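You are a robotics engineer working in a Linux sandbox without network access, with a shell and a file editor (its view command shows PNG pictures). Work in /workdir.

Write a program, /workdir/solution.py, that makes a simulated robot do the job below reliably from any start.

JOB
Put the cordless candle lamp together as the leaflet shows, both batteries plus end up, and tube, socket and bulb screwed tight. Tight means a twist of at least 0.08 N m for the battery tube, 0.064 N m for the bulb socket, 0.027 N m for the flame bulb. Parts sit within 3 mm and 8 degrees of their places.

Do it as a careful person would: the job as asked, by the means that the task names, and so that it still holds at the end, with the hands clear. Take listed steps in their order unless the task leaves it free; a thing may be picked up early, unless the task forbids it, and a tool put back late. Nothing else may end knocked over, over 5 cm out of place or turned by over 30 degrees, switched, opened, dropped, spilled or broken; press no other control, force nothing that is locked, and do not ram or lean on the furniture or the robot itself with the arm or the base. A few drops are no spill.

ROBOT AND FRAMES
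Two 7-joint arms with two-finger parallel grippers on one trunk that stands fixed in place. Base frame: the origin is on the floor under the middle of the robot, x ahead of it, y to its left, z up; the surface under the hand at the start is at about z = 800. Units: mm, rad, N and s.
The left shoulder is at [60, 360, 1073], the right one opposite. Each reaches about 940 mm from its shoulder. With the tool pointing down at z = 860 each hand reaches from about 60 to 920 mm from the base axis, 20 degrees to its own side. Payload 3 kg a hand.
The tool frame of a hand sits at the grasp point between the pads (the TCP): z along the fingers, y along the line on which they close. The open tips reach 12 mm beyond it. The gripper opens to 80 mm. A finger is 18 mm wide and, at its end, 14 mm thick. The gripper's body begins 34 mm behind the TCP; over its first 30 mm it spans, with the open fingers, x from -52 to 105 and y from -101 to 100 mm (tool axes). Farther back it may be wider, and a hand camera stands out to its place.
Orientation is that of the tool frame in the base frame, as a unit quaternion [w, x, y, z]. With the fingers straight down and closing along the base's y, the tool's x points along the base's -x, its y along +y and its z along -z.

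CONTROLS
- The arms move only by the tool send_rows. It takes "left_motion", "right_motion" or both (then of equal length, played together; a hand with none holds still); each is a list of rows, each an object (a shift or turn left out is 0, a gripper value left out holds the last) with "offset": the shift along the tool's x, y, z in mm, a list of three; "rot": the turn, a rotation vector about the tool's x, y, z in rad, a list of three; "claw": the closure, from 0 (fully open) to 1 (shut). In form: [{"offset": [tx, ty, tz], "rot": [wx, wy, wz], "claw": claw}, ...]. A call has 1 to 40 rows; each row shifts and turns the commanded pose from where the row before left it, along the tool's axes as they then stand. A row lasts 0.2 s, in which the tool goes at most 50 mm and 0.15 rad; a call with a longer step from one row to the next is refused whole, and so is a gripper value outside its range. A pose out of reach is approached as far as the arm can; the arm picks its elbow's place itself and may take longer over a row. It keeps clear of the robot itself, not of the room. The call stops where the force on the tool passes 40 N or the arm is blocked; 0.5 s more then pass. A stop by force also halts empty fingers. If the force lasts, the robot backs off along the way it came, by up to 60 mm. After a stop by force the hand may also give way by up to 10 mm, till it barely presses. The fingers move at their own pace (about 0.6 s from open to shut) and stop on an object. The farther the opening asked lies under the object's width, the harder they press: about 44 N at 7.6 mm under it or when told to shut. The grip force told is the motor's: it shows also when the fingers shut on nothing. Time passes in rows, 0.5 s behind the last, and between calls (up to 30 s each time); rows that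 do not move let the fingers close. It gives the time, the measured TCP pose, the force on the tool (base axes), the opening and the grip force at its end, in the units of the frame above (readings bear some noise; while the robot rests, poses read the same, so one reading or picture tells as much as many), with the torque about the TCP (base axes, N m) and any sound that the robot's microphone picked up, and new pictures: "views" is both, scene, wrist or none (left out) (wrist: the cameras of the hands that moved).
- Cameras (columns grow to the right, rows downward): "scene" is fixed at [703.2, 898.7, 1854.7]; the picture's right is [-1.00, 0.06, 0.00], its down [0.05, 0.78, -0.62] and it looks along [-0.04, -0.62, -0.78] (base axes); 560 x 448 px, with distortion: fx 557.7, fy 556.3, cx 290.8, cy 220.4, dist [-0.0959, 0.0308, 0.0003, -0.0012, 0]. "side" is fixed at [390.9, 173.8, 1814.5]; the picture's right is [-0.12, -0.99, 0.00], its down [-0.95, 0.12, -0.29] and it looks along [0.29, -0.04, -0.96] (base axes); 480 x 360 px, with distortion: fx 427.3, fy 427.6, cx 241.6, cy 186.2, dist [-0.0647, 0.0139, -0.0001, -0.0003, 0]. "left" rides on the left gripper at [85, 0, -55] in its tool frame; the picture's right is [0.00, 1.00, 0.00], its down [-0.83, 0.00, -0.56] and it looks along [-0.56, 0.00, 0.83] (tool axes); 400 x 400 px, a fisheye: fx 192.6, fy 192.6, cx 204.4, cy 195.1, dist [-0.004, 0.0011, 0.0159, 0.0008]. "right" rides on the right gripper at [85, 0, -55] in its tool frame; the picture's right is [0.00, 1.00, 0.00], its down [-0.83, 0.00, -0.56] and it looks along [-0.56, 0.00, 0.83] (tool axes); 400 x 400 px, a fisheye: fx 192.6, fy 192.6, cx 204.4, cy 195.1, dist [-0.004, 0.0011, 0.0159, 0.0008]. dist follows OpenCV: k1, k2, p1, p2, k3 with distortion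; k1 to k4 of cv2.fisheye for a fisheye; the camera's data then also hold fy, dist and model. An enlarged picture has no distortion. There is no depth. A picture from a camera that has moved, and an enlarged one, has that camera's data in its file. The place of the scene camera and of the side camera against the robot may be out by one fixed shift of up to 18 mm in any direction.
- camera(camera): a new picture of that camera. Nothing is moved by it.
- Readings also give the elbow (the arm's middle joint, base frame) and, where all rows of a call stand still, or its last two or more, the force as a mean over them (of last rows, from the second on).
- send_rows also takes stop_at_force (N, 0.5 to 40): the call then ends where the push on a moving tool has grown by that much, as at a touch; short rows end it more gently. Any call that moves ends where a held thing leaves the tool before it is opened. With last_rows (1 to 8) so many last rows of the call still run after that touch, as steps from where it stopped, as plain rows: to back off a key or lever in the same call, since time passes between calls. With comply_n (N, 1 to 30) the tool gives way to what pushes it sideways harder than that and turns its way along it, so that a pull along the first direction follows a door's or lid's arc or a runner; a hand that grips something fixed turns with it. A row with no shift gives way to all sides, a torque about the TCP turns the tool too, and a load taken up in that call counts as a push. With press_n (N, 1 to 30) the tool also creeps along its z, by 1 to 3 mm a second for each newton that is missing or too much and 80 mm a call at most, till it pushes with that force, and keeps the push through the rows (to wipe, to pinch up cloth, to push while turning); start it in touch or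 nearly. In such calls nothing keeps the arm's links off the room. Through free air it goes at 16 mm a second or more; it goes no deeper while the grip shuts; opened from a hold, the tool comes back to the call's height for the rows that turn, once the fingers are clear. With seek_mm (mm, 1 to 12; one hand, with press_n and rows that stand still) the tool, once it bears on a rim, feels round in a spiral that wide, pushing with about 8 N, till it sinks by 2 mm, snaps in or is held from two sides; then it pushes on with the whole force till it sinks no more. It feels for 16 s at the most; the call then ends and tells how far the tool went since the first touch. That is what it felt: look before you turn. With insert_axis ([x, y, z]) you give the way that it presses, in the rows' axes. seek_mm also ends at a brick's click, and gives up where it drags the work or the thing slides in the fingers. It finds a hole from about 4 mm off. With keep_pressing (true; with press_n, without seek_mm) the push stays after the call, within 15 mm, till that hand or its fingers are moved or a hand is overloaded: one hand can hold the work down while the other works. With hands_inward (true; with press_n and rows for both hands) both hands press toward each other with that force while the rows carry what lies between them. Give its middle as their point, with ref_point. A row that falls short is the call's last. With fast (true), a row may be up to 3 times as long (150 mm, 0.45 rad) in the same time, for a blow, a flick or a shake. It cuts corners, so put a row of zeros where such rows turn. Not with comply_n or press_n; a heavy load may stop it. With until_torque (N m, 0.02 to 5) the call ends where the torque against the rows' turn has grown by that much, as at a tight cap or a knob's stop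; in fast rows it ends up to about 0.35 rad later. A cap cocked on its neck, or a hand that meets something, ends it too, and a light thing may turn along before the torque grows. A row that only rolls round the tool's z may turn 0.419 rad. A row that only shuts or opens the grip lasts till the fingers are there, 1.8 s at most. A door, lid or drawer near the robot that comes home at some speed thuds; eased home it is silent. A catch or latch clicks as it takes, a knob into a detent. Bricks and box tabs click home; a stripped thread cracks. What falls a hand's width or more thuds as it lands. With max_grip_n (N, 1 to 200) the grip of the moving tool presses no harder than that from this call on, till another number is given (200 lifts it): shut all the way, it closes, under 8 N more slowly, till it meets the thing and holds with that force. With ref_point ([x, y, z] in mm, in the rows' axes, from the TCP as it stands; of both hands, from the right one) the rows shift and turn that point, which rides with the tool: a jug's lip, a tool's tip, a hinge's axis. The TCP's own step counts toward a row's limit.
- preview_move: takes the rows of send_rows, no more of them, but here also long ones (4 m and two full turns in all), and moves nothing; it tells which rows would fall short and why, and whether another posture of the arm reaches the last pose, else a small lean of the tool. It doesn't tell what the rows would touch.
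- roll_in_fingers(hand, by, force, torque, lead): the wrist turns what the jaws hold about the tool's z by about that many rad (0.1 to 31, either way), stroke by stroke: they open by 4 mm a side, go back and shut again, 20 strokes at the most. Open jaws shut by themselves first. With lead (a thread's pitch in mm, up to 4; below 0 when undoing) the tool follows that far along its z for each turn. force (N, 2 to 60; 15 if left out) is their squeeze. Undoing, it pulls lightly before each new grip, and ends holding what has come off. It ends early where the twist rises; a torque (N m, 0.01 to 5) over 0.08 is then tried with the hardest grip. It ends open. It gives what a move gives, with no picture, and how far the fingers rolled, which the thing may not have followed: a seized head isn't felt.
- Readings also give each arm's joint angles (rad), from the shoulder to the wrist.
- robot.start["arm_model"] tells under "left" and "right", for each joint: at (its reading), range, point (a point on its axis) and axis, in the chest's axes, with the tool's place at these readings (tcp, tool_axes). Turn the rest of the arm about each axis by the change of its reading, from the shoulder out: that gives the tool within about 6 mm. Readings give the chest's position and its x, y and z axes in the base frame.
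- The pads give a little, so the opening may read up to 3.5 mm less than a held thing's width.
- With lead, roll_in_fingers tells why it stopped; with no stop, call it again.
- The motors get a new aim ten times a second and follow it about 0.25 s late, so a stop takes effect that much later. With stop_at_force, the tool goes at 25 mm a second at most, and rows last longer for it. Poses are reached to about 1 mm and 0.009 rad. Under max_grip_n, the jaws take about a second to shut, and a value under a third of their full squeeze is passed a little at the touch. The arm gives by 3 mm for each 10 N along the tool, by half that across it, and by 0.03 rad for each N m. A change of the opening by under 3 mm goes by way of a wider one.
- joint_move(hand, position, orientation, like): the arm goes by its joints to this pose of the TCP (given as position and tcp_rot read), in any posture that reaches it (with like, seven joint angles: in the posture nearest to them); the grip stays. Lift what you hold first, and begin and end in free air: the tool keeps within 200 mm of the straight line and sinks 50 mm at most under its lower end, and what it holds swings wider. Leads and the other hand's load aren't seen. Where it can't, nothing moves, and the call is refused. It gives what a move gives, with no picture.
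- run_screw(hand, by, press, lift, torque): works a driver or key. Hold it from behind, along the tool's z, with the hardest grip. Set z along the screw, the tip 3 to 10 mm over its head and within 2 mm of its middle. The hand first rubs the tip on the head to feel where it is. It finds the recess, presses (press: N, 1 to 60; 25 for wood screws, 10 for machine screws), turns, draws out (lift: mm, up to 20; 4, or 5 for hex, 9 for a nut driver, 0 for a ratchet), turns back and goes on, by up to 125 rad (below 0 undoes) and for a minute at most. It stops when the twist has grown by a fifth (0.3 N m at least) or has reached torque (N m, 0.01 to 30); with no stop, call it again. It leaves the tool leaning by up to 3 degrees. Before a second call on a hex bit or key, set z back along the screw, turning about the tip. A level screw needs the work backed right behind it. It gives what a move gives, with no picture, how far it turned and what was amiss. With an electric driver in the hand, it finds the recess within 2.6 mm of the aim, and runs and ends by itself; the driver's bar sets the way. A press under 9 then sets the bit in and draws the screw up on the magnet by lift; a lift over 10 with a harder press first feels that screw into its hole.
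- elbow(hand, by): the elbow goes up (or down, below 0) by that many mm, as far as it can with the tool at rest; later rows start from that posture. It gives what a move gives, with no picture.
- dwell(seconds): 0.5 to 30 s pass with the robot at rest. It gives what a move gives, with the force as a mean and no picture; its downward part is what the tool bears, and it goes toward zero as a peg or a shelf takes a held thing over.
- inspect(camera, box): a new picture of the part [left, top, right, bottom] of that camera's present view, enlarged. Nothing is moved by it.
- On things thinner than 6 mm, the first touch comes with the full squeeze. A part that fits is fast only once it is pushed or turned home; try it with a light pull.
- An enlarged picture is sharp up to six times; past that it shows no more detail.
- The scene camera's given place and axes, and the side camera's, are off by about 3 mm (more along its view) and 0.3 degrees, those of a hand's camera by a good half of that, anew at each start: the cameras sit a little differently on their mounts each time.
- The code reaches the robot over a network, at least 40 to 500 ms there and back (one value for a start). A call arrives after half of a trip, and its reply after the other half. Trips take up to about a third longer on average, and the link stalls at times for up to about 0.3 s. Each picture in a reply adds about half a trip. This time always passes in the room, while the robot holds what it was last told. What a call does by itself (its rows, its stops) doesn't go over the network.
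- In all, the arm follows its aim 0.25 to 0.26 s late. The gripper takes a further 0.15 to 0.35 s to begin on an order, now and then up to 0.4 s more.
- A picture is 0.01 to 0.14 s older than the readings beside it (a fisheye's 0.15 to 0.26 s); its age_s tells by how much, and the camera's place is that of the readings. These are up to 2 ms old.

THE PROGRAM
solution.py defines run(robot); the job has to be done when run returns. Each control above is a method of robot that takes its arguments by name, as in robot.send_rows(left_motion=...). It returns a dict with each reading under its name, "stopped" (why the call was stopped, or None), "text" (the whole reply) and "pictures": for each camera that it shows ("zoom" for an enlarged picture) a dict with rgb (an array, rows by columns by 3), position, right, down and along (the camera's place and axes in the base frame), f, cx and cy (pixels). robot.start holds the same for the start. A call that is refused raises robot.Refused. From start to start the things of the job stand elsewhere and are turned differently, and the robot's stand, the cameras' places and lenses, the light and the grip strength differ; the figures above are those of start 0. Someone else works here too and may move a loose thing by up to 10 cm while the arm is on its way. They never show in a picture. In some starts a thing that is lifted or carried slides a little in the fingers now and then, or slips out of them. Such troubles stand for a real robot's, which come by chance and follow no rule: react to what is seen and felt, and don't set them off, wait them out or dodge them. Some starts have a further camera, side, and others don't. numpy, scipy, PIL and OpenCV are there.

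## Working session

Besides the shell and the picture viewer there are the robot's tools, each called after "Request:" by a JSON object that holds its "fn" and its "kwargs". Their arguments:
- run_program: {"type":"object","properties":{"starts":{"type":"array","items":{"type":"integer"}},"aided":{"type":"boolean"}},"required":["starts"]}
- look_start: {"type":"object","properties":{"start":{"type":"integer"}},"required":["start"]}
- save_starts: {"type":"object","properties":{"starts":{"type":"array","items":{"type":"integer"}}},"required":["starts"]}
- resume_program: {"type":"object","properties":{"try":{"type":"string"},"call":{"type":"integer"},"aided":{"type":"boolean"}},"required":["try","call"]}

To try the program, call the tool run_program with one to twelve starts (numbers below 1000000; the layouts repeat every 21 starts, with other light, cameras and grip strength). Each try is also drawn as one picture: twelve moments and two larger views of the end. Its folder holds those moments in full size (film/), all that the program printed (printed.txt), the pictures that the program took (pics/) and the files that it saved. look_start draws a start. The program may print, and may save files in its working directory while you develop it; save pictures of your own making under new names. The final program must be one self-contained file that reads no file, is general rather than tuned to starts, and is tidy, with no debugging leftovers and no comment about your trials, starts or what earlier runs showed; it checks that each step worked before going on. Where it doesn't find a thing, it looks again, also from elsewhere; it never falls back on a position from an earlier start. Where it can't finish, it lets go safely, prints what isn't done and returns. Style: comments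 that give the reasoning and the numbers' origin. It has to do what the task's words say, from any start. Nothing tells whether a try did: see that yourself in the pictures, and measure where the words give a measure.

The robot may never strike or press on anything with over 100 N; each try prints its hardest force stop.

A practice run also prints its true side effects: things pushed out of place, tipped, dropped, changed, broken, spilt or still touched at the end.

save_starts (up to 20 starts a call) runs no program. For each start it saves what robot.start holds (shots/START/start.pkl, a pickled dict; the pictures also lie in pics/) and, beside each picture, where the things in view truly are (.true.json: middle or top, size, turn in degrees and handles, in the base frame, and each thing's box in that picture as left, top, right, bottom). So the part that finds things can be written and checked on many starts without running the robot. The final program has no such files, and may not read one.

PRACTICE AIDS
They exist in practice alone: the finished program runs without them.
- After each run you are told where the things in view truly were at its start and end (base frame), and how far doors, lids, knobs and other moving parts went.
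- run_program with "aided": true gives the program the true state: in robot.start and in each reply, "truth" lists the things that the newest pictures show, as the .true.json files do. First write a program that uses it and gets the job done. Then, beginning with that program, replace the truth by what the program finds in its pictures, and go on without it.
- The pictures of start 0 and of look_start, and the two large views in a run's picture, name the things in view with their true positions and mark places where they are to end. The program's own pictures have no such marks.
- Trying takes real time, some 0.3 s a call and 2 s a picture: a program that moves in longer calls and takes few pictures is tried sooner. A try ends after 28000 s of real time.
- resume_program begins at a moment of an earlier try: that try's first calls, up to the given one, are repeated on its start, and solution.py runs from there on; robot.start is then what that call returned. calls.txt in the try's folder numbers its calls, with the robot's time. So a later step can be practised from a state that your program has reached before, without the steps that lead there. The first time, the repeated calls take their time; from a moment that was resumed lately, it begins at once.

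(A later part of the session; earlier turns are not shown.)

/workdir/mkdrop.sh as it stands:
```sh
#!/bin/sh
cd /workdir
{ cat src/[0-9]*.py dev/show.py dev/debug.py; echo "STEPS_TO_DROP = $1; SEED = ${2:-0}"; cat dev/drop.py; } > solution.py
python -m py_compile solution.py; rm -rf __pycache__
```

```bash
cd /workdir && cat src/4_plan.py
```

```text
# ---------------------------------------------------------------------------------------------
# Choosing grips and places
# ---------------------------------------------------------------------------------------------
# Costs are counted in degrees of the tool's lean. A part gripped from straight above lies in the
# pads' grooves, where its place is known best; a lean brings parts beyond that into reach, and
# lets a lying part be turned upright.

TILTS = np.radians([0, -10, 10, -20, 20, 25, -30, 30, -40, 40, -45, -50, 50, -60])
SKEWS = np.radians([0, 30, 55, 90])     # the shutting fingers turn a lying part, or take it by its ends
STEEPEST = (-1.27, 0.92)    # tilts from which the camera still sees how a part stands
PLAY = 20.0                 # the fingers open this much wider than the part
GAP = 15.0                  # kept over a part or the lamp while looking at it
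SECOND_GRIP = 25.0          # cost of letting go of a part on the lamp and gripping it anew to screw it
DETOUR = 120.0              # cost of setting a part down elsewhere first
FOOT_MOVE = 30.0
HOPELESS = 900.0


@dataclass(frozen=True)
class Choice:
    """A pose for an arm. For a grip also the fingers' opening, the part, and how that is to be set
    down, if not on the lamp."""
    cost: float = np.inf
    arm: Arm = None
    pose: np.ndarray = None
    opening: float = None
    part: Part = None
    target: Part = None

    def dearer(self, cost):
        return replace(self, cost=self.cost + cost)


def cheapest(choices):
    return min(choices, key=lambda choice: choice.cost, default=Choice())


def opening_for(part, skew=0.0):
    """Askew, the part also passes along the fingers' 18 mm."""
    return min((part.kind.width + 18 * np.sin(skew)) / np.cos(skew) + PLAY, FULL_OPEN)


def grip_poses(part, yaws, tilt, height=None):
    """The pads' middle goes to the part's grip height, or as near as the fingers' corners allow:
    they keep 1.2 mm over the table or the foot's dome."""
    poses = poses_for(part.at(height or part.kind.grip), PAD * UP, yaws, tilt)
    floor = TABLE + (17.5 if part.kind is FOOT else 0.0) + 1.2
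    poses[..., 2] = np.maximum(poses[..., 2], floor + 12 * np.cos(tilt) + 9.5 * np.abs(np.sin(tilt)))
    return poses


def grips_on(part, reach, tilt, skew):
    """A standing part can be gripped at any yaw, a lying one at several places along it. Askew, the
    pads' edges must not pass its ends. Those of a short part may also be taken off the pads' middle."""
    if part.upright:
        return grip_poses(part, reach.yaws(part.base), tilt)
    kind, yaws = part.kind, reach.yaws_along(part, skew)
    if skew < SKEWS[-1]:
        margin = 6 + (9 + kind.width / 2) * np.tan(skew)
        heights = np.linspace(kind.grip, kind.grip - kind.leeway, 1 + 2 * int(np.ceil(kind.leeway / 45)))
        poses = [grip_poses(part, yaws, tilt, height) for height in heights if margin < height < kind.height - margin]
    else:
        poses = [grip_poses(part.shifted(aside * np.cross(UP, part.axis)), yaws, tilt, kind.height / 2)
                 for aside in (0, -6, 6) if kind.height + PLAY < FULL_OPEN]
    return np.reshape(poses, (-1, 6))


def in_fingers(part, pose):
    """The part in the tool frame once the fingers have shut. They bring it to their middle plane,
    and a slim part that is about along them into their grooves."""
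    held = part.seen_from(pose[:3], rotation_of(pose))
    if held.axis[2] < -0.9995:
        return Part(part.kind, held.base * (part.kind.width > 30, 0, 1), -UP)
    if by_ends(held):
        axis = held.axis.round()
        return Part(part.kind, held.middle * (1, 0, 1) - part.kind.height / 2 * axis, axis)
    height, axis = (PAD * UP - held.base) @ held.axis, unit(held.axis * (1, 0, 1))
    return Part(part.kind, held.at(height) * (1, 0, 1) - height * axis, axis)


def hover_over(part, poses):
    """The same poses with the finger tips a gap over the part's top."""
    return raised(poses, part.skin[:, 2].max() + GAP + 12 - poses[..., 2])


def placing_poses(target, held, yaws):
    return poses_for(target.base, held.base, yaws, tilt_of(held, target))


def mount_poses(lamp, held, height, yaws):
    return poses_for(lamp.at(height), held.base, yaws, tilt_of(held))


def lookout_poses(lamp, held, step, yaws):
    """Over the lamp but a little beyond it, so that the held part does not hide its top."""
    camera_side = np.sign(np.cross(held.axis, CAMERA_PLACE - held.base)[1])
    return shifted(mount_poses(lamp, held, step.meets + GAP, yaws), -camera_side * (held.kind.widest + 12) * heading(yaws))


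def in_groove(held):
    return held.axis[2] < -0.9999


@dataclass
class Scene:
    """What is known to stand where, and what the arms can do about it."""
    arms: list
    room: Room
    lamp: Part
    loose: list

    @property
    def parts(self):
        return [self.lamp, *self.loose]

    def having(self, old, new):
        """The scene with a part moved. None for the old one adds a part, for the new one removes it."""
        if old is self.lamp or (new and new.kind is self.lamp.kind):
            return replace(self, lamp=new or old)
        return replace(self, loose=[part for part in (*self.loose, new) if part and part is not old])

    def points(self, *but):
        return np.vstack([self.room.points, *(part.skin for part in self.parts if part not in but)])

    def passable(self, arm, poses):
        """Whether an arm can follow these poses 8 mm clear of everything, or as clear as their ends are."""
        points = self.points(self.lamp if arm.held and arm.held.kind is FOOT else None)
        room = arm.reach.clearance(poses, FULL_OPEN, points, self.room, arm.held)
        return arm.reach.allows(poses, spare=0).all() and room.min() > np.clip(room[[0, -1]].min() - 2, 0, 8)

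    def costs(self, arm, poses, before, opening, but=None):
        """How tight each of these poses is, when it is to be reached from one before it. Places are known
        to about 2 mm, so with under 3 mm of room a detour comes cheaper."""
        costs = np.full(len(poses), np.inf)
        usable = arm.reach.allows(poses) & arm.reach.allows(before) if len(poses) else []
        if np.any(usable):
            points, both = self.points(but), (poses[usable], before[usable])
            room = np.min([arm.reach.clearance(one, opening, points, self.room) for one in both], 0)
            spare = np.min([arm.reach.spare(one) for one in both], 0)
            tightness = 0.25 * np.maximum(20 - room, 0) ** 2 + 60 * np.maximum(4 - room, 0) + np.maximum(20 - spare, 0)
            costs[usable] = np.where(room > 0.5, tightness + np.abs(arm.reach.wind(both[0]) - np.mean(WIND)), np.inf)
        for pose in arm.shunned:
            costs += DETOUR * (np.abs(poses - pose) < (20, 20, 20, 0.15, 0.15, 0.6)).all(1)
        return costs

    def easiest(self, arm, poses, before, opening, but=None):
        costs = self.costs(arm, poses, before, opening, but)
        return cheapest(Choice(cost, arm, pose) for cost, pose in zip(costs, poses))

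    def gripping(self, part, then, limit=np.inf):
        """The best grip on a part, counting then(arm, held), the choice that would follow it."""
        best = Choice()
        for skew, tilt, arm in itertools.product(SKEWS[:1 if part.upright else None], TILTS, self.arms):
            # With a positive tilt the camera is under the hand and sees the table too flatly.
            effort = np.degrees(abs(tilt) * (1.5 if tilt > 0 else 1.0) + 2 * skew)
            if effort >= min(best.cost, limit):
                continue
            poses, opening = grips_on(part, arm.reach, tilt, skew), opening_for(part, skew)
            costs = self.costs(arm, poses, hover_over(part, poses), opening, part) + effort
            for index in np.argsort(costs)[:1 if part.upright else None]:
                if costs[index] < min(best.cost, limit):
                    after = then(arm, in_fingers(part, poses[index]))
                    best = cheapest([best, Choice(costs[index] + after.cost, arm, poses[index], opening, part, after.target)])
        return best

    def mounting(self, arm, held, step):
        """The pose with which a held part is let go of or screwed, lowest on the lamp."""
        lowest = self.lowest(held, step)
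        if not STEEPEST[0] < tilt_of(held) < STEEPEST[1] or lowest > step.enters or by_ends(held):
            return Choice()
        yaws = arm.reach.yaws(self.lamp.base)
        poses = mount_poses(self.lamp, held, lowest, yaws)
        choice = self.easiest(arm, poses, lookout_poses(self.lamp, held, step, yaws), opening_for(held), self.lamp)
        return choice.dearer(SECOND_GRIP * (step.tight > 0 and not (in_groove(held) and self.serves(arm))))

    def lowest(self, held, step):
        """How far down a part can be taken before the hand comes within 2 mm of the lamp."""
        heights = np.arange(step.meets, step.seat - 1, -1.0)
        poses = raised(mount_poses(self.lamp, held, 0.0, 0.0), heights)
        blocked = hand_gaps(poses, held.kind.width, self.lamp.skin) < 2
        return heights[max(blocked.argmax() - 1, 0)] if blocked.any() else step.seat

    def serves(self, arm, margin=0.0):
        """Whether the hand can turn all the way round over the lamp, from the tube's grip up."""
        poses = poses_for(self.lamp.at(135.0), np.zeros(3), arm.reach.yaws(self.lamp.base, 0.4), 0.0)
        return (arm.reach.allows(raised(poses, 80.0), spare=5 + margin).all()
                and arm.reach.clearance(poses, 50, self.room.points, self.room).min() > 5 + margin)

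    @property
    def workable(self):
        """With a margin, since the foot creeps by up to a centimetre while parts are screwed on."""
        return any(self.serves(arm, 12.0) for arm in self.arms)

    def vantage(self, arm, lamp, beside, yaw):
        """An upright pose over the lamp, about at this yaw, with the lamp so far toward the camera."""
        yaws = arm.reach.yaws(lamp.base)
        poses = hover_over(lamp, poses_for(lamp.base, beside * heading(0.0), yaws, 0.0))
        free = arm.reach.allows(poses) & (arm.reach.clearance(poses, 50, self.points(), self.room) > 8)
        return poses[np.argmin(np.abs(yaws - yaw) + 100 * ~free)]

    def setting_down(self, arm, held, target, but=None):
        if not STEEPEST[0] < tilt_of(held, target) < STEEPEST[1]:
            return Choice()
        skew = SKEWS[-1] * by_ends(held)
        yaws = arm.reach.yaws(target.base) if target.upright else arm.reach.yaws_along(target, skew)
        poses = placing_poses(target, held, yaws)
        poses = poses[rotation_of(poses) @ held.axis @ target.axis > 0.9]
        return replace(self.easiest(arm, poses, hover_over(target, poses), opening_for(held, skew), but), target=target)

    def free_places(self, size, near, but=None):
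        """Places on the bare table for a thing of this radius, 45 mm apart and the best first: up to
        80 mm from the other parts and from the front edge counts, and so does being near a point."""
        room = self.room
        places = grid(np.arange(room.front, room.back, 15), np.arange(room.right, room.left, 15), [TABLE])
        places = places[room.holds(places, size + 12)]
        gaps = [np.linalg.norm((places[:, None] - part.skin)[..., :2], axis=-1).min(1)
                for part in self.parts if part is not but]
        gaps = np.min([*gaps, places[:, 0] - room.front], 0) - size
        order = np.argsort(np.linalg.norm(places - near, axis=1) / 8 - np.minimum(gaps, 80))
        places = places[order][gaps[order] > 12]
        while len(places):
            yield places[0]
            places = places[np.linalg.norm(places - places[0], axis=1) > 44]

    def targets(self, arm, part, toppled):
        """Ways to set a part down on its way to the lamp, where the hand gets at it from above. A toppled
        one may also be laid with its upper end toward the shoulder or sideways, as a hand leans at ease."""
        kind = part.kind
        places = self.free_places(max(kind.widest, toppled * kind.height / 2), (part.middle + self.lamp.base) / 2, part)
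        for place in itertools.islice((place for place in places if arm.reach.spare(np.pad(place + 120 * UP, (0, 3))) > 25), 10):
            yield standing(kind, *place[:2])
            yield from (lying(kind, *place[:2], arm.reach.bearing(place) + way) for way in (np.pi, 1.8, -1.8) if toppled)

    def moving(self, part, targets, rest, limit=np.inf):
        """The best grip with which to set a part down at one of an arm's targets, counting rest(target),
        the cost of what would follow. The first few targets that a grip allows are enough."""
        def then(arm, held):
            options = (self.setting_down(arm, held, target, part) for target in targets[arm])
            options = (option.dearer(rest(option.target)) for option in options if option.cost < limit)
            return cheapest(itertools.islice((option for option in options if option.cost < limit), 4))

        return self.gripping(part, then, limit)

    def bringing(self, part, step, detours=0, limit=np.inf):
        """The first grip of the best way to bring a part to the lamp. On each detour, the part itself
        or one of its neighbours is set down elsewhere."""
        best = self.gripping(part, lambda arm, held: self.mounting(arm, held, step), limit)
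        nearest = sorted(self.loose, key=lambda other: np.linalg.norm(other.middle - part.middle))
        for mover in nearest[:4] if detours else ():
            @cache
            def rest(target):
                return self.having(mover, target).bringing(target if mover is part else part, step, detours - 1, left).cost

            left = min(limit, best.cost) - DETOUR
            if left > 0 and (mover is part or rest(None) < left):
                targets = {arm: list(self.targets(arm, mover, not mover.upright)) for arm in self.arms}
                best = cheapest([best, self.moving(mover, targets, rest, left).dearer(DETOUR)])
        return best

    def fetching(self, step, detours=0):
        """The same for a step, with as few detours as will do; of two batteries, that which is easier."""
        best = Choice()
        for count in range(detours + 1):
            for part in self.loose if best.cost > (2 * count - 1) * DETOUR else ():
                if part.kind is step.kind:
                    best = cheapest([best, self.bringing(part, step, count, min(best.cost, HOPELESS))])
        return best

    def cost_of_job(self, limit):
        """The cost of all steps with the foot where it is, counted only up to a limit."""
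        scene, total = self, max(self.room.front + 90 - self.lamp.base[0], 0) / 3
        for count, step in enumerate(STEPS[1:], 1):
            scene = replace(scene, lamp=replace(self.lamp, kind=built(count)))
            grip = scene.fetching(step)
            part = grip.part or next((part for part in scene.loose if part.kind is step.kind), None)
            if part is not None and grip.cost > DETOUR:
                alone = replace(scene, loose=[part])        # a detour can clear its neighbours away, but not the lamp
                grip = cheapest([grip, alone.gripping(part, lambda arm, held: Choice(DETOUR)), Choice(HOPELESS)])
            total += grip.cost if part else 0.0
            scene = scene.having(part, None)
            if total > limit:
                break
        return total

    def moving_foot(self):
        """The grip with which to take the foot to a better place to build on, if that pays."""
        least = self.cost_of_job(np.inf) if self.workable else np.inf
        places = self.free_places(FOOT.widest, np.mean([part.base for part in self.parts], 0), self.lamp)
        scenes = (replace(self, lamp=Part(FOOT, place, UP)) for place in places)
        best = None
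        for scene in itertools.islice((scene for scene in scenes if scene.workable), 14):
            move = self.moving(self.lamp, dict.fromkeys(self.arms, [scene.lamp]), lambda target: FOOT_MOVE, least)
            cost = move.cost + (scene.cost_of_job(least - move.cost) if move.cost < least else 0.0)
            if cost < least:
                least, best = cost, move
        return best
```

```bash
cd /workdir && cat src/5_job.py
```

```text
# ---------------------------------------------------------------------------------------------
# The job
# ---------------------------------------------------------------------------------------------

# From these places, 60 mm over the leaflet's top edge, the hand cameras see all that the arms
# reach; the two boxes are the halves of the wide picture that look past the fingers.
LOOKOUTS = {"right": ((730, -330), (710, -90)), "left": ((710, 110), (700, 350))}
LOOKOUT_HEIGHT = 1130.0
LOOKOUT_BOXES = ([55, 45, 235, 225], [175, 45, 355, 225])
PARKED_JOINTS = [-0.3, -0.5, 0.0, 2.4, 0.0, 1.2, -0.3]     # of either arm, parked with its elbow up
GRIP = 30.0
TOUCH = 4.0             # eight times the noise of the force readings
SEATED = 2.5            # the task allows 3 mm; a part's height is seen to half a mm
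ATTEMPTS = 9


class Job:
    def __init__(self, robot):
        self.robot = robot
        self.arms = [Arm(robot, side) for side in LOOKOUTS]
        self.scene = None
        self.done = 1           # steps of the leaflet; the first is the foot itself
        self.attempt = 0        # at the present step
        self.offers = 0         # how often the part that was last picked up has been brought to the lamp

    @property
    def holder(self):
        return next((arm for arm in self.arms if arm.held), None)

    def on_lamp(self, step):
        """Whether the step's part has been left on the lamp: it went there and is nowhere else."""
        needed = sum(later.kind is step.kind for later in STEPS[self.done:])
        return self.offers and not self.holder and sum(part.kind is step.kind for part in self.scene.loose) < needed

    # Getting about

    def above(self, arm, pose, extra=0.0):
        """The pose raised till the hand is 20 mm over the tallest part, wherever that may stand."""
        tallest = max(built(min(self.done + 1, len(STEPS))).height + 5, TUBE.height)
        return raised(pose, max(TABLE + tallest + 20 + extra + lowest_point(pose, arm.held) - pose[2], 0))

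    def park(self, arm):
        """Out of the other arm's way and short of the sideboard. There is room to bring the elbow
        back up, which wanders off from move to move till the shoulder meets its stop."""
        goal = np.array([450, -480 * arm.reach.sign, LOOKOUT_HEIGHT, 0, 0, 0])
        if np.linalg.norm((arm.pose - goal)[:3]) > 10:
            self.cross(arm, goal)
        if arm.drift > 0.3:
            arm.take_posture(PARKED_JOINTS)

    def travel(self, arm, goal, **options):
        for other in self.arms:
            if other is not arm or arm.drift > 0.7:
                self.park(other)
        return self.cross(arm, goal, **options)

    def cross(self, arm, goal, **options):
        """Up, across and down. Where the straight way across is barred, try it higher, and by way
        of an upright hand nearer the robot."""
        for extra, inward in itertools.product((0, 50, 100, 170), (None, 0, 120)):
            corners = [self.above(arm, pose, extra) for pose in (arm.aim, goal)]
            if inward is not None:
                corners.insert(1, shifted(np.mean(corners, 0) * (1, 1, 1, 0, 0, 1), -inward * heading(0.0)))
            legs = [arm.reach.pulled_in(line(*ends)) for ends in itertools.pairwise([arm.aim, *corners, goal])]
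            across = np.vstack([legs[0][-1], *legs[1:-1]])
            if self.scene is None or self.scene.passable(arm, across):
                poses = np.vstack(legs)
                if arm.can_follow(poses):
                    return arm.go(poses, **options)
        raise Trouble(f"the {arm.side} arm has no free way to {goal[:3].round()}")

    # Looking

    def survey(self):
        """Find the furniture and all parts that are still to be used. One that is overlooked could be
        run into, so look up to twice more, from other places; so do later attempts."""
        first = 3 * max(self.attempt - 1, 0)
        for count in range(first, first + 3):
            self.look_round((50 * heading(2.4 * count) - 30 * heading(0.0)) * (count > 0))
            if len(self.scene.loose) + bool(self.offers) >= len(STEPS) - self.done:
                return

    def look_round(self, shift):
        views = []
        for arm in self.arms:
            for x, y in LOOKOUTS[arm.side]:
                goal = shifted(np.array([x, y, LOOKOUT_HEIGHT, 0, -0.06, 0]), shift)
                reply = self.travel(arm, arm.reach.pulled_in(goal, 10), opening=FULL_OPEN, views="wrist")
                if arm.balance is None:
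                    arm.calibrate(reply["pictures"][arm.side])
                views += [arm.zoom(box) for box in LOOKOUT_BOXES]
        room = Room(views) if self.scene is None else self.scene.room
        for view in views:
            room.hide_leaflet(view)
        # The part in hand before may be on the lamp by now.
        counts = range(self.done, self.done + 1 + bool(self.offers))
        score, lamp = max((spot([standing(built(count), 0, 0)], views, room, []) for count in counts), key=lambda pair: pair[0])
        if score < SPOTTED:
            raise Trouble("the foot is not to be seen")
        found = [lamp]
        # Large parts first: their brass and grey would otherwise pass for small ones.
        for kind in sorted((step.kind for step in STEPS[self.done:]), key=lambda kind: -kind.height * kind.widest):
            found += filter(None, [find(kind, views, room, found)])
        self.scene = Scene(self.arms, room, replace(lamp, kind=built(self.done)), found[1:])

    def refresh(self, arm, picture):
        """Check the parts near the hand, and look for any that someone has moved. Tells if one was."""
        before, gone, view = self.scene, [], arm.view(picture)
        before.room.hide_leaflet(view)
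        view.hide([arm.holding()] if arm.held else [])
        for part in sorted(before.parts, key=lambda part: np.linalg.norm(part.base - view.eye)):
            score, shown = likeness(part, view)
            if shown > 0.5 and score < SPOTTED and np.linalg.norm((part.base - arm.pose[:3])[:2]) < 200:
                gone.append(part)
            else:
                view.hide([part])
        for part in gone:
            score, found = spot([part], [view], before.room, [other for other in before.parts if other not in gone])
            if score > SPOTTED and np.linalg.norm(found.base - part.base) > 5:
                self.scene = self.scene.having(part, found)
        return self.scene is not before

    def pinpoint(self, arm, part, view=None, above=-np.inf):
        """A part's exact place on the table, from its edges above some z in an enlarged picture."""
        view = view or arm.look_at(part.skin)
        others = [other for other in self.scene.parts if apart(other, part)]
        swing = None if part.upright else (UP, part.kind.height / 2, 0.3)
        found, strength = fit(view, part, np.eye(3)[:2], 8, swing, others, above)
        if strength < 0.3 or likeness(found, view)[0] < 0.1:
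            raise Trouble(f"the {part.kind.name} is not where it was")
        return found

    def measure_held(self, arm, view):
        """See how the part lies in the fingers now, and tell whether it could be made out. It may have
        slid along itself; that it has swung as well has to show clearly to be believed."""
        tool = view.tool_position, view.tool_rotation
        part, height = arm.held.carried(*tool), (PAD * UP - arm.held.base) @ arm.held.axis
        slid = fit(view, part, [part.axis], 8)
        swung = fit(view, part, [part.axis], 8, (tool[1][:, 1], height, 0.25))
        part, strength = swung if swung[1] > slid[1] + 0.05 else slid
        if strength > 0.22:
            arm.held = part.seen_from(*tool)
        return strength > 0.22

    def examine(self, step, arm, beside=0.0):
        """Look at the lamp from above, with an arm that can work there; each attempt does so from
        another side. Returns that arm, the picture, and the whole lamp as it should now be."""
        arm = next((other for other in (arm, *self.arms) if other and self.scene.serves(other)), arm or self.arms[0])
        lamp = replace(self.scene.lamp, kind=built(self.done + 1))
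        pose = self.scene.vantage(arm, lamp, beside, arm.aim[5] + 0.9 * arm.reach.sign * (self.attempt % 4))
        if np.linalg.norm((pose - arm.aim)[:2]) < 5 and np.linalg.norm(arm.aim[3:5]) < 0.05:
            arm.move(raised(arm.aim, pose[2] - arm.aim[2]))
            arm.move(pose)
        else:
            self.travel(arm, pose, opening=opening_for(step))
        view = arm.look_at(lamp.skin)
        lamp = self.pinpoint(arm, lamp, view)
        self.scene.lamp = replace(lamp, kind=built(self.done))
        return arm, view, lamp

    def height_on_lamp(self, step, view):
        """The step's part as it sits on the lamp. It cannot be lower than its seat."""
        part = standing(step.kind, *self.scene.lamp.base[:2], step.seat + 6)
        part, strength = fit(view, part, [UP], 7, others=[self.scene.lamp])
        if strength < 0.3:
            raise Trouble(f"the {step.kind.name} is not to be seen on the lamp")
        return part

    # Handling

    def take(self, arm, part, pose):
        """Go down to a part whose place is known exactly, and grip it."""
        ready = raised(hover_over(part, pose), 4 - GAP)
        arm.move(ready)
        if arm.feel(pose, 5 if part.upright else 2, TOUCH) and arm.pose[2] > pose[2] + 2.5:
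            arm.move(ready)
            raise Trouble(f"the fingers met something on the way down to the {part.kind.name}")
        self.close_on(arm, part)

    def close_on(self, arm, part):
        before = arm.opening
        arm.shut(GRIP)
        held, opening = in_fingers(part, arm.pose), arm.opening
        if not -4 < opening - (part.kind.height if by_ends(held) else part.kind.width) < 2:
            arm.open(before)
            raise Trouble(f"the fingers shut to {opening:.0f} mm on the {part.kind.name}")
        arm.held = held

    def pick_up(self, choice):
        """Pick a part up as chosen, unless the view from over it shows that things have been moved."""
        arm, part = choice.arm, choice.part
        hover = hover_over(part, choice.pose)
        arm.shunned.append(choice.pose)         # till it has worked
        reply = self.travel(arm, arm.reach.pulled_in(self.above(arm, hover)), opening=choice.opening, views="wrist")
        if not self.refresh(arm, reply["pictures"][arm.side]):
            arm.move(hover)
            found = self.pinpoint(arm, part)
            local = part.seen_from(choice.pose[:3], rotation_of(choice.pose)).base
            yaw = choice.pose[5] + np.cross(part.axis, found.axis)[2]
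            self.take(arm, found, poses_for(found.base, local, yaw, choice.pose[3:5] @ -heading(yaw + np.pi / 2)[:2]))
            self.scene, self.offers = self.scene.having(part, None), 0
        arm.shunned.pop()

    def set_down(self, arm, target):
        """Put the held part on the table, and see how it is there."""
        choice = self.scene.setting_down(arm, arm.held, target, self.scene.lamp if target.kind is FOOT else None)
        if choice.cost == np.inf:
            return self.put_aside(arm)
        self.travel(arm, raised(choice.pose, 30.0))
        seen = target.upright and self.measure_held(arm, arm.look_at(arm.holding().skin))
        pose = placing_poses(target, arm.held, choice.pose[5])
        arm.move(raised(pose, 5.0 if seen else 15.0))
        if not arm.feel(raised(pose, -8.0), 1.0, TOUCH):
            raise Trouble(f"the {target.kind.name} did not meet the table")
        arm.open(arm.opening + PLAY)
        arm.move(hover_over(target, arm.aim))
        self.scene = self.scene.having(None, self.pinpoint(arm, target))

    def put_aside(self, arm):
        part = self.scene.lamp if arm.held.kind is FOOT else arm.holding()
        best = cheapest(self.scene.setting_down(arm, arm.held, target, part).dearer(DETOUR * (not target.upright))
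                        for target in self.scene.targets(arm, part, part.kind.topples and not in_groove(arm.held)))
        if best.cost == np.inf:
            raise Trouble(f"there is no place to set the {part.kind.name} down")
        self.set_down(arm, best.target)

    def place_foot(self):
        """Move the foot, if that lets the arms get at the lamp and the parts better."""
        while not self.holder and (choice := self.scene.moving_foot()):
            self.pick_up(choice)
        if self.holder:
            self.set_down(self.holder, choice.target)

    def fetch(self, step):
        """Pick up the step's part in a way in which it can go onto the lamp."""
        for _ in range(6):
            if not any(part.kind is step.kind for part in self.scene.loose):
                raise Trouble(f"no {step.kind.name} is to be seen")
            choice = self.scene.fetching(step, detours=2)
            if choice.cost == np.inf:
                break
            self.pick_up(choice)
            if self.holder and choice.target is None:
                return
            if self.holder:
                self.set_down(self.holder, choice.target)
        raise Trouble(f"there is no way to bring the {step.kind.name} to the lamp")

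    def aim_at_lamp(self, arm, step):
        """Bring the held part over the lamp and see both in one picture. Returns the hand's yaw."""
        for _ in range(4):
            choice = self.scene.mounting(arm, arm.held, step)
            if choice.cost == np.inf:
                raise Trouble(f"the {step.kind.name} cannot be set on the lamp as it is held")
            lamp, tilt, yaw = self.scene.lamp, tilt_of(arm.held), choice.pose[5]
            self.travel(arm, lookout_poses(lamp, arm.held, step, yaw))
            # The lamp's top tells its place best, unless the camera is about level with it.
            top = TABLE + (lamp.kind.height - 45) * (tilt < 0.55)
            view = arm.look_at(np.vstack([arm.holding().skin, lamp.skin[lamp.skin[:, 2] > top]]))
            if not self.measure_held(arm, view):
                raise Trouble(f"the {step.kind.name} is not to be made out in the fingers")
            if abs(tilt_of(arm.held) - tilt) < 0.07 and self.scene.lowest(arm.held, step) <= step.enters:
                view.hide([arm.holding()])
                try:
                    self.scene.lamp = self.pinpoint(arm, lamp, view, top)
                    return yaw
                except Trouble:
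                    if not self.refresh(arm, self.robot.camera(camera=arm.side)["pictures"][arm.side]):
                        raise
        raise Trouble(f"the {step.kind.name} keeps moving in the fingers")

    def insert(self, arm, step):
        """Lower the held part onto the lamp till it bears, or as far as the hand can go."""
        self.offers += 1
        yaw = self.aim_at_lamp(arm, step)
        lamp, held = self.scene.lamp, arm.held

        def at(height):
            return mount_poses(lamp, held, height, yaw)

        def height():
            return arm.holding().base[2] - TABLE

        arm.move(at(step.meets + 8))
        arm.move(at(step.meets + 3))
        lowest = self.scene.lowest(held, step)
        if arm.feel(at(step.enters - 2), 1.5, TOUCH) and height() > step.enters:
            arm.seek(-held.axis)
            if height() > step.enters:
                arm.move(raised(arm.pose, GAP))
                raise Trouble(f"the {step.kind.name} does not go on")
        elif not step.tight or height() < step.enters - 1.5:
            arm.feel(raised(arm.aim, lowest - (lowest == step.seat) * 3 - height()), 4, TOUCH)
        self.scene.lamp = standing(lamp.kind, *arm.holding().base[:2])
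        if not (step.tight and in_groove(held) and self.scene.serves(arm)):
            part = arm.holding()
            arm.open(opening_for(part))
            arm.move(arm.reach.pulled_in(hover_over(part, arm.aim)))

    def take_on_lamp(self, step, arm):
        """Grip the step's part from straight above where it sits on the lamp."""
        arm, view, _ = self.examine(step, arm)
        part = self.height_on_lamp(step, view)
        pose = grip_poses(part, arm.reach.yaws(part.base).max(), 0.0)
        if hand_gaps(pose[None], part.kind.width, self.scene.lamp.skin) < 1:
            raise Trouble(f"the fingers do not reach the {step.kind.name} on the lamp")
        arm.move(hover_over(part, pose), opening=opening_for(part))
        self.take(arm, part, pose)
        return arm

    def screw(self, arm, step):
        """Screw the part that is held on the lamp tight, stroke by stroke, and let go of it."""
        scene, kind = self.scene, step.kind
        yaws = arm.reach.yaws(scene.lamp.base)
        # The press holds the foot on the table against the twist: 0.02 N m for each N. The twist
        # exceeds what is asked by three times the noise of its readings.
        press, twist = 120 * step.tight + 3, step.tight + 0.07
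        for stroke in range(8):     # the threads have three turns, which take five strokes
            if stroke:
                arm.roll(yaws.max())
                arm.move(grip_poses(part, yaws.max(), 0.0))
                self.close_on(arm, part)
            try:
                # A quick stroke also feels the foot's inertia, so a slow one has the last word.
                tight = (arm.roll(yaws.min(), press=press, torque=twist)
                         and arm.roll(max(arm.aim[5] - 0.8, yaws.min() - 0.2), 0.08, press, twist))
                if np.linalg.norm((arm.pose[:3] - scene.lamp.base)[:2]) > 2:
                    scene.lamp = standing(scene.lamp.kind, *arm.pose[:2])
                part = standing(kind, *scene.lamp.base[:2], max(arm.holding().base[2] - TABLE, step.seat))
            finally:
                arm.open(opening_for(step))
            if tight:
                return
        raise Trouble(f"the {kind.name} does not get tight")

    def confirm(self, step, arm):
        """See that the step's part sits at its height. A battery shows from straight over the tube."""
        arm, view, lamp = self.examine(step, arm, CAMERA_PLACE[0] * (step.kind is BATTERY))
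        if step.kind is BATTERY:
            view = arm.look_at(lamp.circle(lamp.kind.height, 10), 3)
            seated = cap_strength(view, standing(BATTERY, *lamp.base[:2], step.seat + 1)) > 0.4
        else:
            seated = likeness(lamp, view)[0] > 0.5 and self.height_on_lamp(step, view).base[2] < TABLE + step.seat + SEATED
        if not seated:
            raise Trouble(f"the {step.kind.name} does not sit as it should")
        self.scene.lamp = lamp

    def add(self, step):
        """One step of the leaflet, from wherever an earlier attempt at it has left things."""
        if self.done == 1 and not self.holder and not self.offers and not any(map(self.scene.serves, self.arms)):
            self.place_foot()
        if self.on_lamp(step) and not step.tight and self.attempt % 3 == 0:
            self.take_on_lamp(step, None)       # two looks have found it amiss: set it on anew
        elif not self.holder and not self.on_lamp(step):
            self.fetch(step)
        arm = self.holder
        if arm:
            self.insert(arm, step)
        if step.tight:
            arm = self.holder or self.take_on_lamp(step, arm)
            self.screw(arm, step)
        self.confirm(step, arm)
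        self.done, self.offers = self.done + 1, 0

    def persist(self, action, *arguments):
        """Try an action till it works. After a mishap a part in hand is offered to the lamp once
        more; otherwise it is put aside, and everything is looked at anew."""
        for self.attempt in range(ATTEMPTS):
            try:
                if self.holder and self.offers != 1:
                    self.put_aside(self.holder)
                if not self.holder and (self.attempt or self.scene is None):
                    self.survey()
                return action(*arguments)
            except (Trouble, self.robot.Refused) as trouble:
                print(f"Step {self.done + 1}, attempt {self.attempt + 1}: {trouble}.")
        raise Trouble("too many attempts")

    def withdraw(self):
        """Let go of what is still held, on the table, and take the hands away."""
        for arm in sorted(self.arms, key=lambda arm: -arm.pose[0]):
            for attempt in range(4):
                with suppress(Trouble, self.robot.Refused):
                    if arm.held and attempt < 2:
                        self.put_aside(arm)
                    elif arm.held:      # no free place is in reach: lower it till it bears
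                        arm.feel(raised(arm.aim, TABLE - arm.aim[2]), 4, TOUCH)
                        arm.open(arm.opening + PLAY)
                    self.park(arm)
                    break


def run(robot):
    job = Job(robot)
    with suppress(Trouble):
        job.persist(job.place_foot)
        for step in STEPS[1:]:
            job.persist(job.add, step)
    job.withdraw()
    missing = ", ".join(step.kind.name for step in STEPS[job.done:])
    print(f"Not done: {missing}." if missing else "The lamp is together.")
```

```bash
cd /workdir && cat dev/show.py | head -60; sed -n 1,60p dev/debug.py; cat tmp/sum.py tmp/lg.sh tmp/lib.py tmp/s1.py tmp/d4.py; ./mkdrop.sh "[6]" 0; wc -l solution.py
```

```text
PAL={0:(0,0,0),BLUE:(110,60,30),CYAN:(255,220,0),GREY:(190,190,190),BRASS:(0,200,220),WOOD:(90,110,170),AMBER:(0,120,255),GREEN:(0,190,0),RED:(0,0,255)}
def class_image(v):
    lut=np.zeros((256,3),np.uint8)
    for k,c in PAL.items(): lut[k]=c
    im=lut[v.colours]; im[v.open==0]//=3; return im
def overlay(v,parts=(),scale=1,text=''):
    im=v.picture['rgb'][:,:,::-1].copy(); im[v.open==0]=im[v.open==0]*0.75
    if scale!=1: im=cv2.resize(im,None,fx=scale,fy=scale,interpolation=cv2.INTER_CUBIC)
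    for k,part in enumerate(parts):
        if part is None: continue
        pts,_=edges_of(part,v)
        for u in (v.project(pts)+.5)*scale-.5:
            cv2.circle(im,tuple(np.round(np.clip(u,-999,2999)*16).astype(int).tolist()),10,[(0,255,0),(255,0,255),(0,255,255)][k%3],-1,cv2.LINE_AA,4)
    cv2.putText(im,text,(3,14),0,0.45,(255,255,255),1,cv2.LINE_AA)
    return im

# ---- development only ----
import pickle, time, traceback, os
np.set_printoptions(precision=1, suppress=True, linewidth=220)
LOG = open('log.txt', 'w'); S = dict(calls=0, clock=0, truth=None, n=0, views=0)
def log(*a): print(f"{S['calls']:3d} {S['clock']:5.0f}", *a, file=LOG, flush=True)
TRUE_NAME = {'foot': 'weighted lamp foot', 'lamp': 'weighted lamp foot'}
def swivel(r,k):
    w,x,y,z=r[k+'_tcp_rot']; t=Rotation.from_quat([x,y,z,w]).as_matrix()[:,2]; sh=np.array([60,360 if k=='left' else -360,1073.]); e=np.array(r[k+'_elbow'])
    fl=np.array(r[k+'_position'])-207*t; wr=fl-88*square_to(fl-e,t); a=unit(wr-sh); up=square_to(UP,a); return np.arctan2((e-sh)@np.cross(up,a),(e-sh)@up)
class Spy:
    def __init__(s, robot): s.r = robot; s.start = robot.start; s.Refused = robot.Refused
    def __getattr__(s, name):
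        def call(**kw):
            S['calls'] += 1
            try: r = getattr(s.r, name)(**kw)
            except s.r.Refused as e: log('REFUSED', name, e); raise
            S['clock'] = r.get('clock', S['clock'])
            if r.get('truth'): S['truth'] = r['truth']
            if name == 'send_rows':
                k = 'left' if 'left_motion' in kw else 'right'
                extra = [l[:170] for l in r['text'].split('\n') if not l.startswith(('left_', 'right_', 'chest', 'clock', 'truth')) and 'joints allow' not in l and 'so far' not in l and l.strip()]
                log(f"  . {k[0]} n={len(kw[k+'_motion'])}", {a: b for a, b in kw.items() if 'motion' not in a and a != 'insert_axis'} or '', np.array(r[k+'_position']), 'F', np.array(r[k+'_force']), f"Tz {r[k+'_ft_torque'][2]:.2f} w {r[k+'_grip_width']} j {' '.join(f'{a:.2f}' for a in r[k+'_joint angles'])} sw {swivel(r,k):.2f}", extra or '')
            elif name == 'joint_move':
                k = kw['hand']; log('  . JOINT', k, np.array(r[k+'_position']), f"j {' '.join(f'{a:.2f}' for a in r[k+'_joint angles'])}", [l[:170] for l in r['text'].split('\n') if not l.startswith(('left_', 'right_', 'chest', 'clock', 'truth')) and l.strip()])
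            elif name == 'preview_move' and 'every row is' not in r['text']: log('  . preview', r['text'][:200])
            return r
        return call
def error(part):
    T = [t for t in S['truth'] or [] if t['name'] == TRUE_NAME.get(part.kind.name, part.kind.name)]
    if not T: return ''
    mid = part.at(20.0) if part.kind.name == 'lamp' else part.middle
    t = min(T, key=lambda t: np.linalg.norm(mid - t['centre']))
    return f"err {mid - t['centre']} tilt {np.degrees(np.arccos(min(part.axis[2], 1))):.0f}/{t['tilt']}"
def keep(view):
    if not hasattr(view, 'id'):
        S['views'] += 1; view.id = S['views']
        state = {k: v for k, v in view.__dict__.items() if k not in ('rgb', 'slopes', 'colours')}
        pickle.dump(dict(view=state, truth=S['truth'], balance=S.get('balance', {}).get(id(view))), open(f'v{view.id:03d}.pkl', 'wb'))
    return view.id
_view = Arm.view
def view(self, picture):
    v = _view(self, picture); v.balance = self.balance; keep(v); return v
Arm.view = view
def spy_fit(f):
    def g(view, part, *a, **k):
        found, strength = f(view, part, *a, **k); S['n'] += 1
        local = found.seen_from(view.tool_position, view.tool_rotation)
        like = likeness(found, view)
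        log(f"#{S['n']} v{keep(view)} fit{len(a[0])}{'s' if len(a) > 2 and a[2] else ''} {part.kind.name} moved {found.base - part.base} s={strength:.2f} like={like[0]:.2f}/{like[1]:.2f}", error(found), f"local {local.base} {np.degrees(tilt_of(local)):.1f}")
        cv2.imwrite(f"f{S['n']:03d}.jpg", overlay(view, [found], 1, f"{S['n']} {f.__name__} {strength:.2f}"), [1, 93])
        pickle.dump(dict(f=f.__name__, view=view.id, open=np.packbits(view.open), part=flat(part), found=flat(found), args=[[flat(p) if isinstance(p, Part) else p for p in x] if isinstance(x, list) else x for x in a]), open(f"f{S['n']:03d}.pkl", 'wb'))
        return found, strength
    return g
def flat(p): return (p.kind.name if p.kind.name != 'lamp' else [built(n) is p.kind for n in range(1, 9)].index(True) + 1, p.base, p.axis) if p else None
def unflat(t): return t and Part(built(t[0]) if isinstance(t[0], int) else {s.kind.name: s.kind for s in STEPS}[t[0]], t[1], t[2])
fit = spy_fit(fit)
_nub = cap_strength
def cap_strength(view, battery):
    s = _nub(view, battery); S['n'] += 1; log(f"#{S['n']} v{keep(view)} cap {battery.base} {s:.2f} other level {_nub(view, battery.shifted(UP * (50 if battery.base[2] < 870 else -50))):.2f}"); return s
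import sys,glob,re
for d in sorted(glob.glob('/workdir/runs/'+sys.argv[1])):
    L=open(d+'/log.txt').read().splitlines(); out=[]
    for i,l in enumerate(L):
        if 'trouble in' in l and (i+1==len(L) or 'trouble in' not in L[i+1]): out.append(l[:3].strip()+':'+l.split('trouble in ')[1][:70])
        if 'seek_mm' in l: out.append(l[:3].strip()+':seek'+(re.findall(r'touch: (\[.*?\])',l) or [''])[0])
        if 'left the tool' in l: out.append(l[:3].strip()+':SLIP'+re.findall(r'(\[.*?\]) F',l)[0]+re.findall(r'row \d+',l)[0]+'/'+re.findall(r'n=(\d+)',l)[0])
        if 'heard' in l: out.append(l[:3].strip()+':'+re.findall(r'heard[^\'"]*',l)[0][:30])
        if 'preview' in l or 'REFUSED' in l: out.append(l[:3].strip()+':'+l[12:130])
        m=re.search(r'fit1s? (.*?) moved \[(.*?)\]',l)
        if m and abs(float(m[2].split()[2]))>2.5 and 'fit2 lamp' not in L[i-1] and 'fit1' not in L[i-1]: out.append(l[:3].strip()+f':slid {m[1]} {m[2].split()[2]}')
        if re.search(r' spot .*\+0 ',l): out.append(l[:3].strip()+':'+l[10:70])
    print(d.split('/')[-1],L[-1][:9],' | '.join(out)[:int(sys.argv[2]) if len(sys.argv)>2 else 700])
#!/bin/sh
# lg.sh run from to [width] [kind]: the log between two calls without the surveys' chatter
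awk -v a=$2 -v b=$3 '$1>=a && $1<=b' /workdir/runs/$1/log.txt | grep -vE "preview|JOINT|\[ *[0-9. -]* 11[23][0-9.]* *\] F|> (add|fetch)|trouble in (add|fetch)" | awk -v k="$5" '!/ spot /||(k!="" && index($0,k))' | sed -E "s/ j (-?[0-9.]+ ){7}sw/ sw/; s/'//g; s/  +/ /g; s/Tz -?[0-9.]+ //" | cut -c1-${4:-170}
import glob,pickle,time,sys,os
exec(''.join(open(f).read() for f in sorted(glob.glob('/workdir/src/[0-9]*.py'))+['/workdir/dev/show.py']))
np.set_printoptions(precision=1,suppress=True,linewidth=200)
sys.path.insert(0,'/workdir/tmp'); from tile import tile
def rundir(p): return sorted(glob.glob('/workdir/runs/'+p))[-1]
def unflat(t): return t and Part(built(t[0]) if isinstance(t[0], int) else {s.kind.name: s.kind for s in STEPS}[t[0]], t[1], t[2])
def load_view(d,n):
    D=pickle.load(open(f'{d}/v{n:03d}.pkl','rb')); v=View.__new__(View); v.__dict__.update(D['view'])
    v.rgb=v.picture['rgb'].astype(np.float32); v.slopes={}; v.colours=v.classify(v.balance); v.truth=D['truth']; return v
def load_fit(d,n):
    F=pickle.load(open(f'{d}/f{n:03d}.pkl','rb')); v=load_view(d,F['view'])
    v.open=np.unpackbits(F['open']).reshape(v.open.shape)
    return v,unflat(F['part']),unflat(F['found']),[[unflat(p) if isinstance(p,tuple) else p for p in x] if isinstance(x,list) else x for x in F['args']]
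TRUE_NAME = {'foot': 'weighted lamp foot', 'lamp': 'weighted lamp foot'}
def true_of(v,part):
    T=[t for t in v.truth or [] if t['name']==TRUE_NAME.get(part.kind.name,part.kind.name)]
    mid=part.at(20.0) if part.kind.name=='lamp' else part.middle
    return min(T,key=lambda t:np.linalg.norm(mid-t['centre']),default=None),mid
def crop(v,im,pts,scale,size=400,margin=8):
    u=(v.project(pts)+.5)*scale; c=(u.min(0)+u.max(0))/2; h=np.ptp(u,axis=0).max()/2+margin*scale
    M=np.array([[size/2/h,0,-(c[0]-h)*size/2/h],[0,size/2/h,-(c[1]-h)*size/2/h]])
    return cv2.warpAffine(im,M,(size,size),flags=cv2.INTER_CUBIC)
class FR: start=pickle.load(open('/workdir/shots/3/start.pkl','rb'))
def load_state(d,call):
    S=pickle.load(open(f'{d}/state_{call}.pkl','rb')); job=Job(FR); job.done=S['done']
    room=Room.__new__(Room); room.__dict__.update(S['room'])
    for arm,a in zip(job.arms,S['arms']):
        a=dict(a); arm.reach.shoulder=a.pop('shoulder'); a['held']=unflat(a['held']); arm.__dict__.update(a); arm.can_follow=lambda p:True
    job.scene=Scene(job.arms,room,unflat(S['lamp']),[unflat(p) for p in S['loose']]); return job
exec(open('/workdir/tmp/lib.py').read())
d=rundir(sys.argv[1]); ims=[]
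for n in sys.argv[3:]:
    v,p,f,a=load_fit(d,abs(int(n)))
    im=overlay(v,[f] if int(n)>0 else [],3); im=np.clip(255*(im/255.)**0.7,0,255).astype(np.uint8)
    ims.append(crop(v,im,f.skin,3))
tile(ims,'/workdir/tmp/a.png',int(sys.argv[2]))
exec(open('/workdir/tmp/lib.py').read())
d=rundir(sys.argv[1]); ims=[]
for n in sys.argv[3:]:
    v=load_view(d,int(n)); im=v.picture['rgb'][:,:,::-1].copy(); ims.append(cv2.resize(im,(400,400)))
tile(ims,'/workdir/tmp/a.png',int(sys.argv[2]))
1842 solution.py
```

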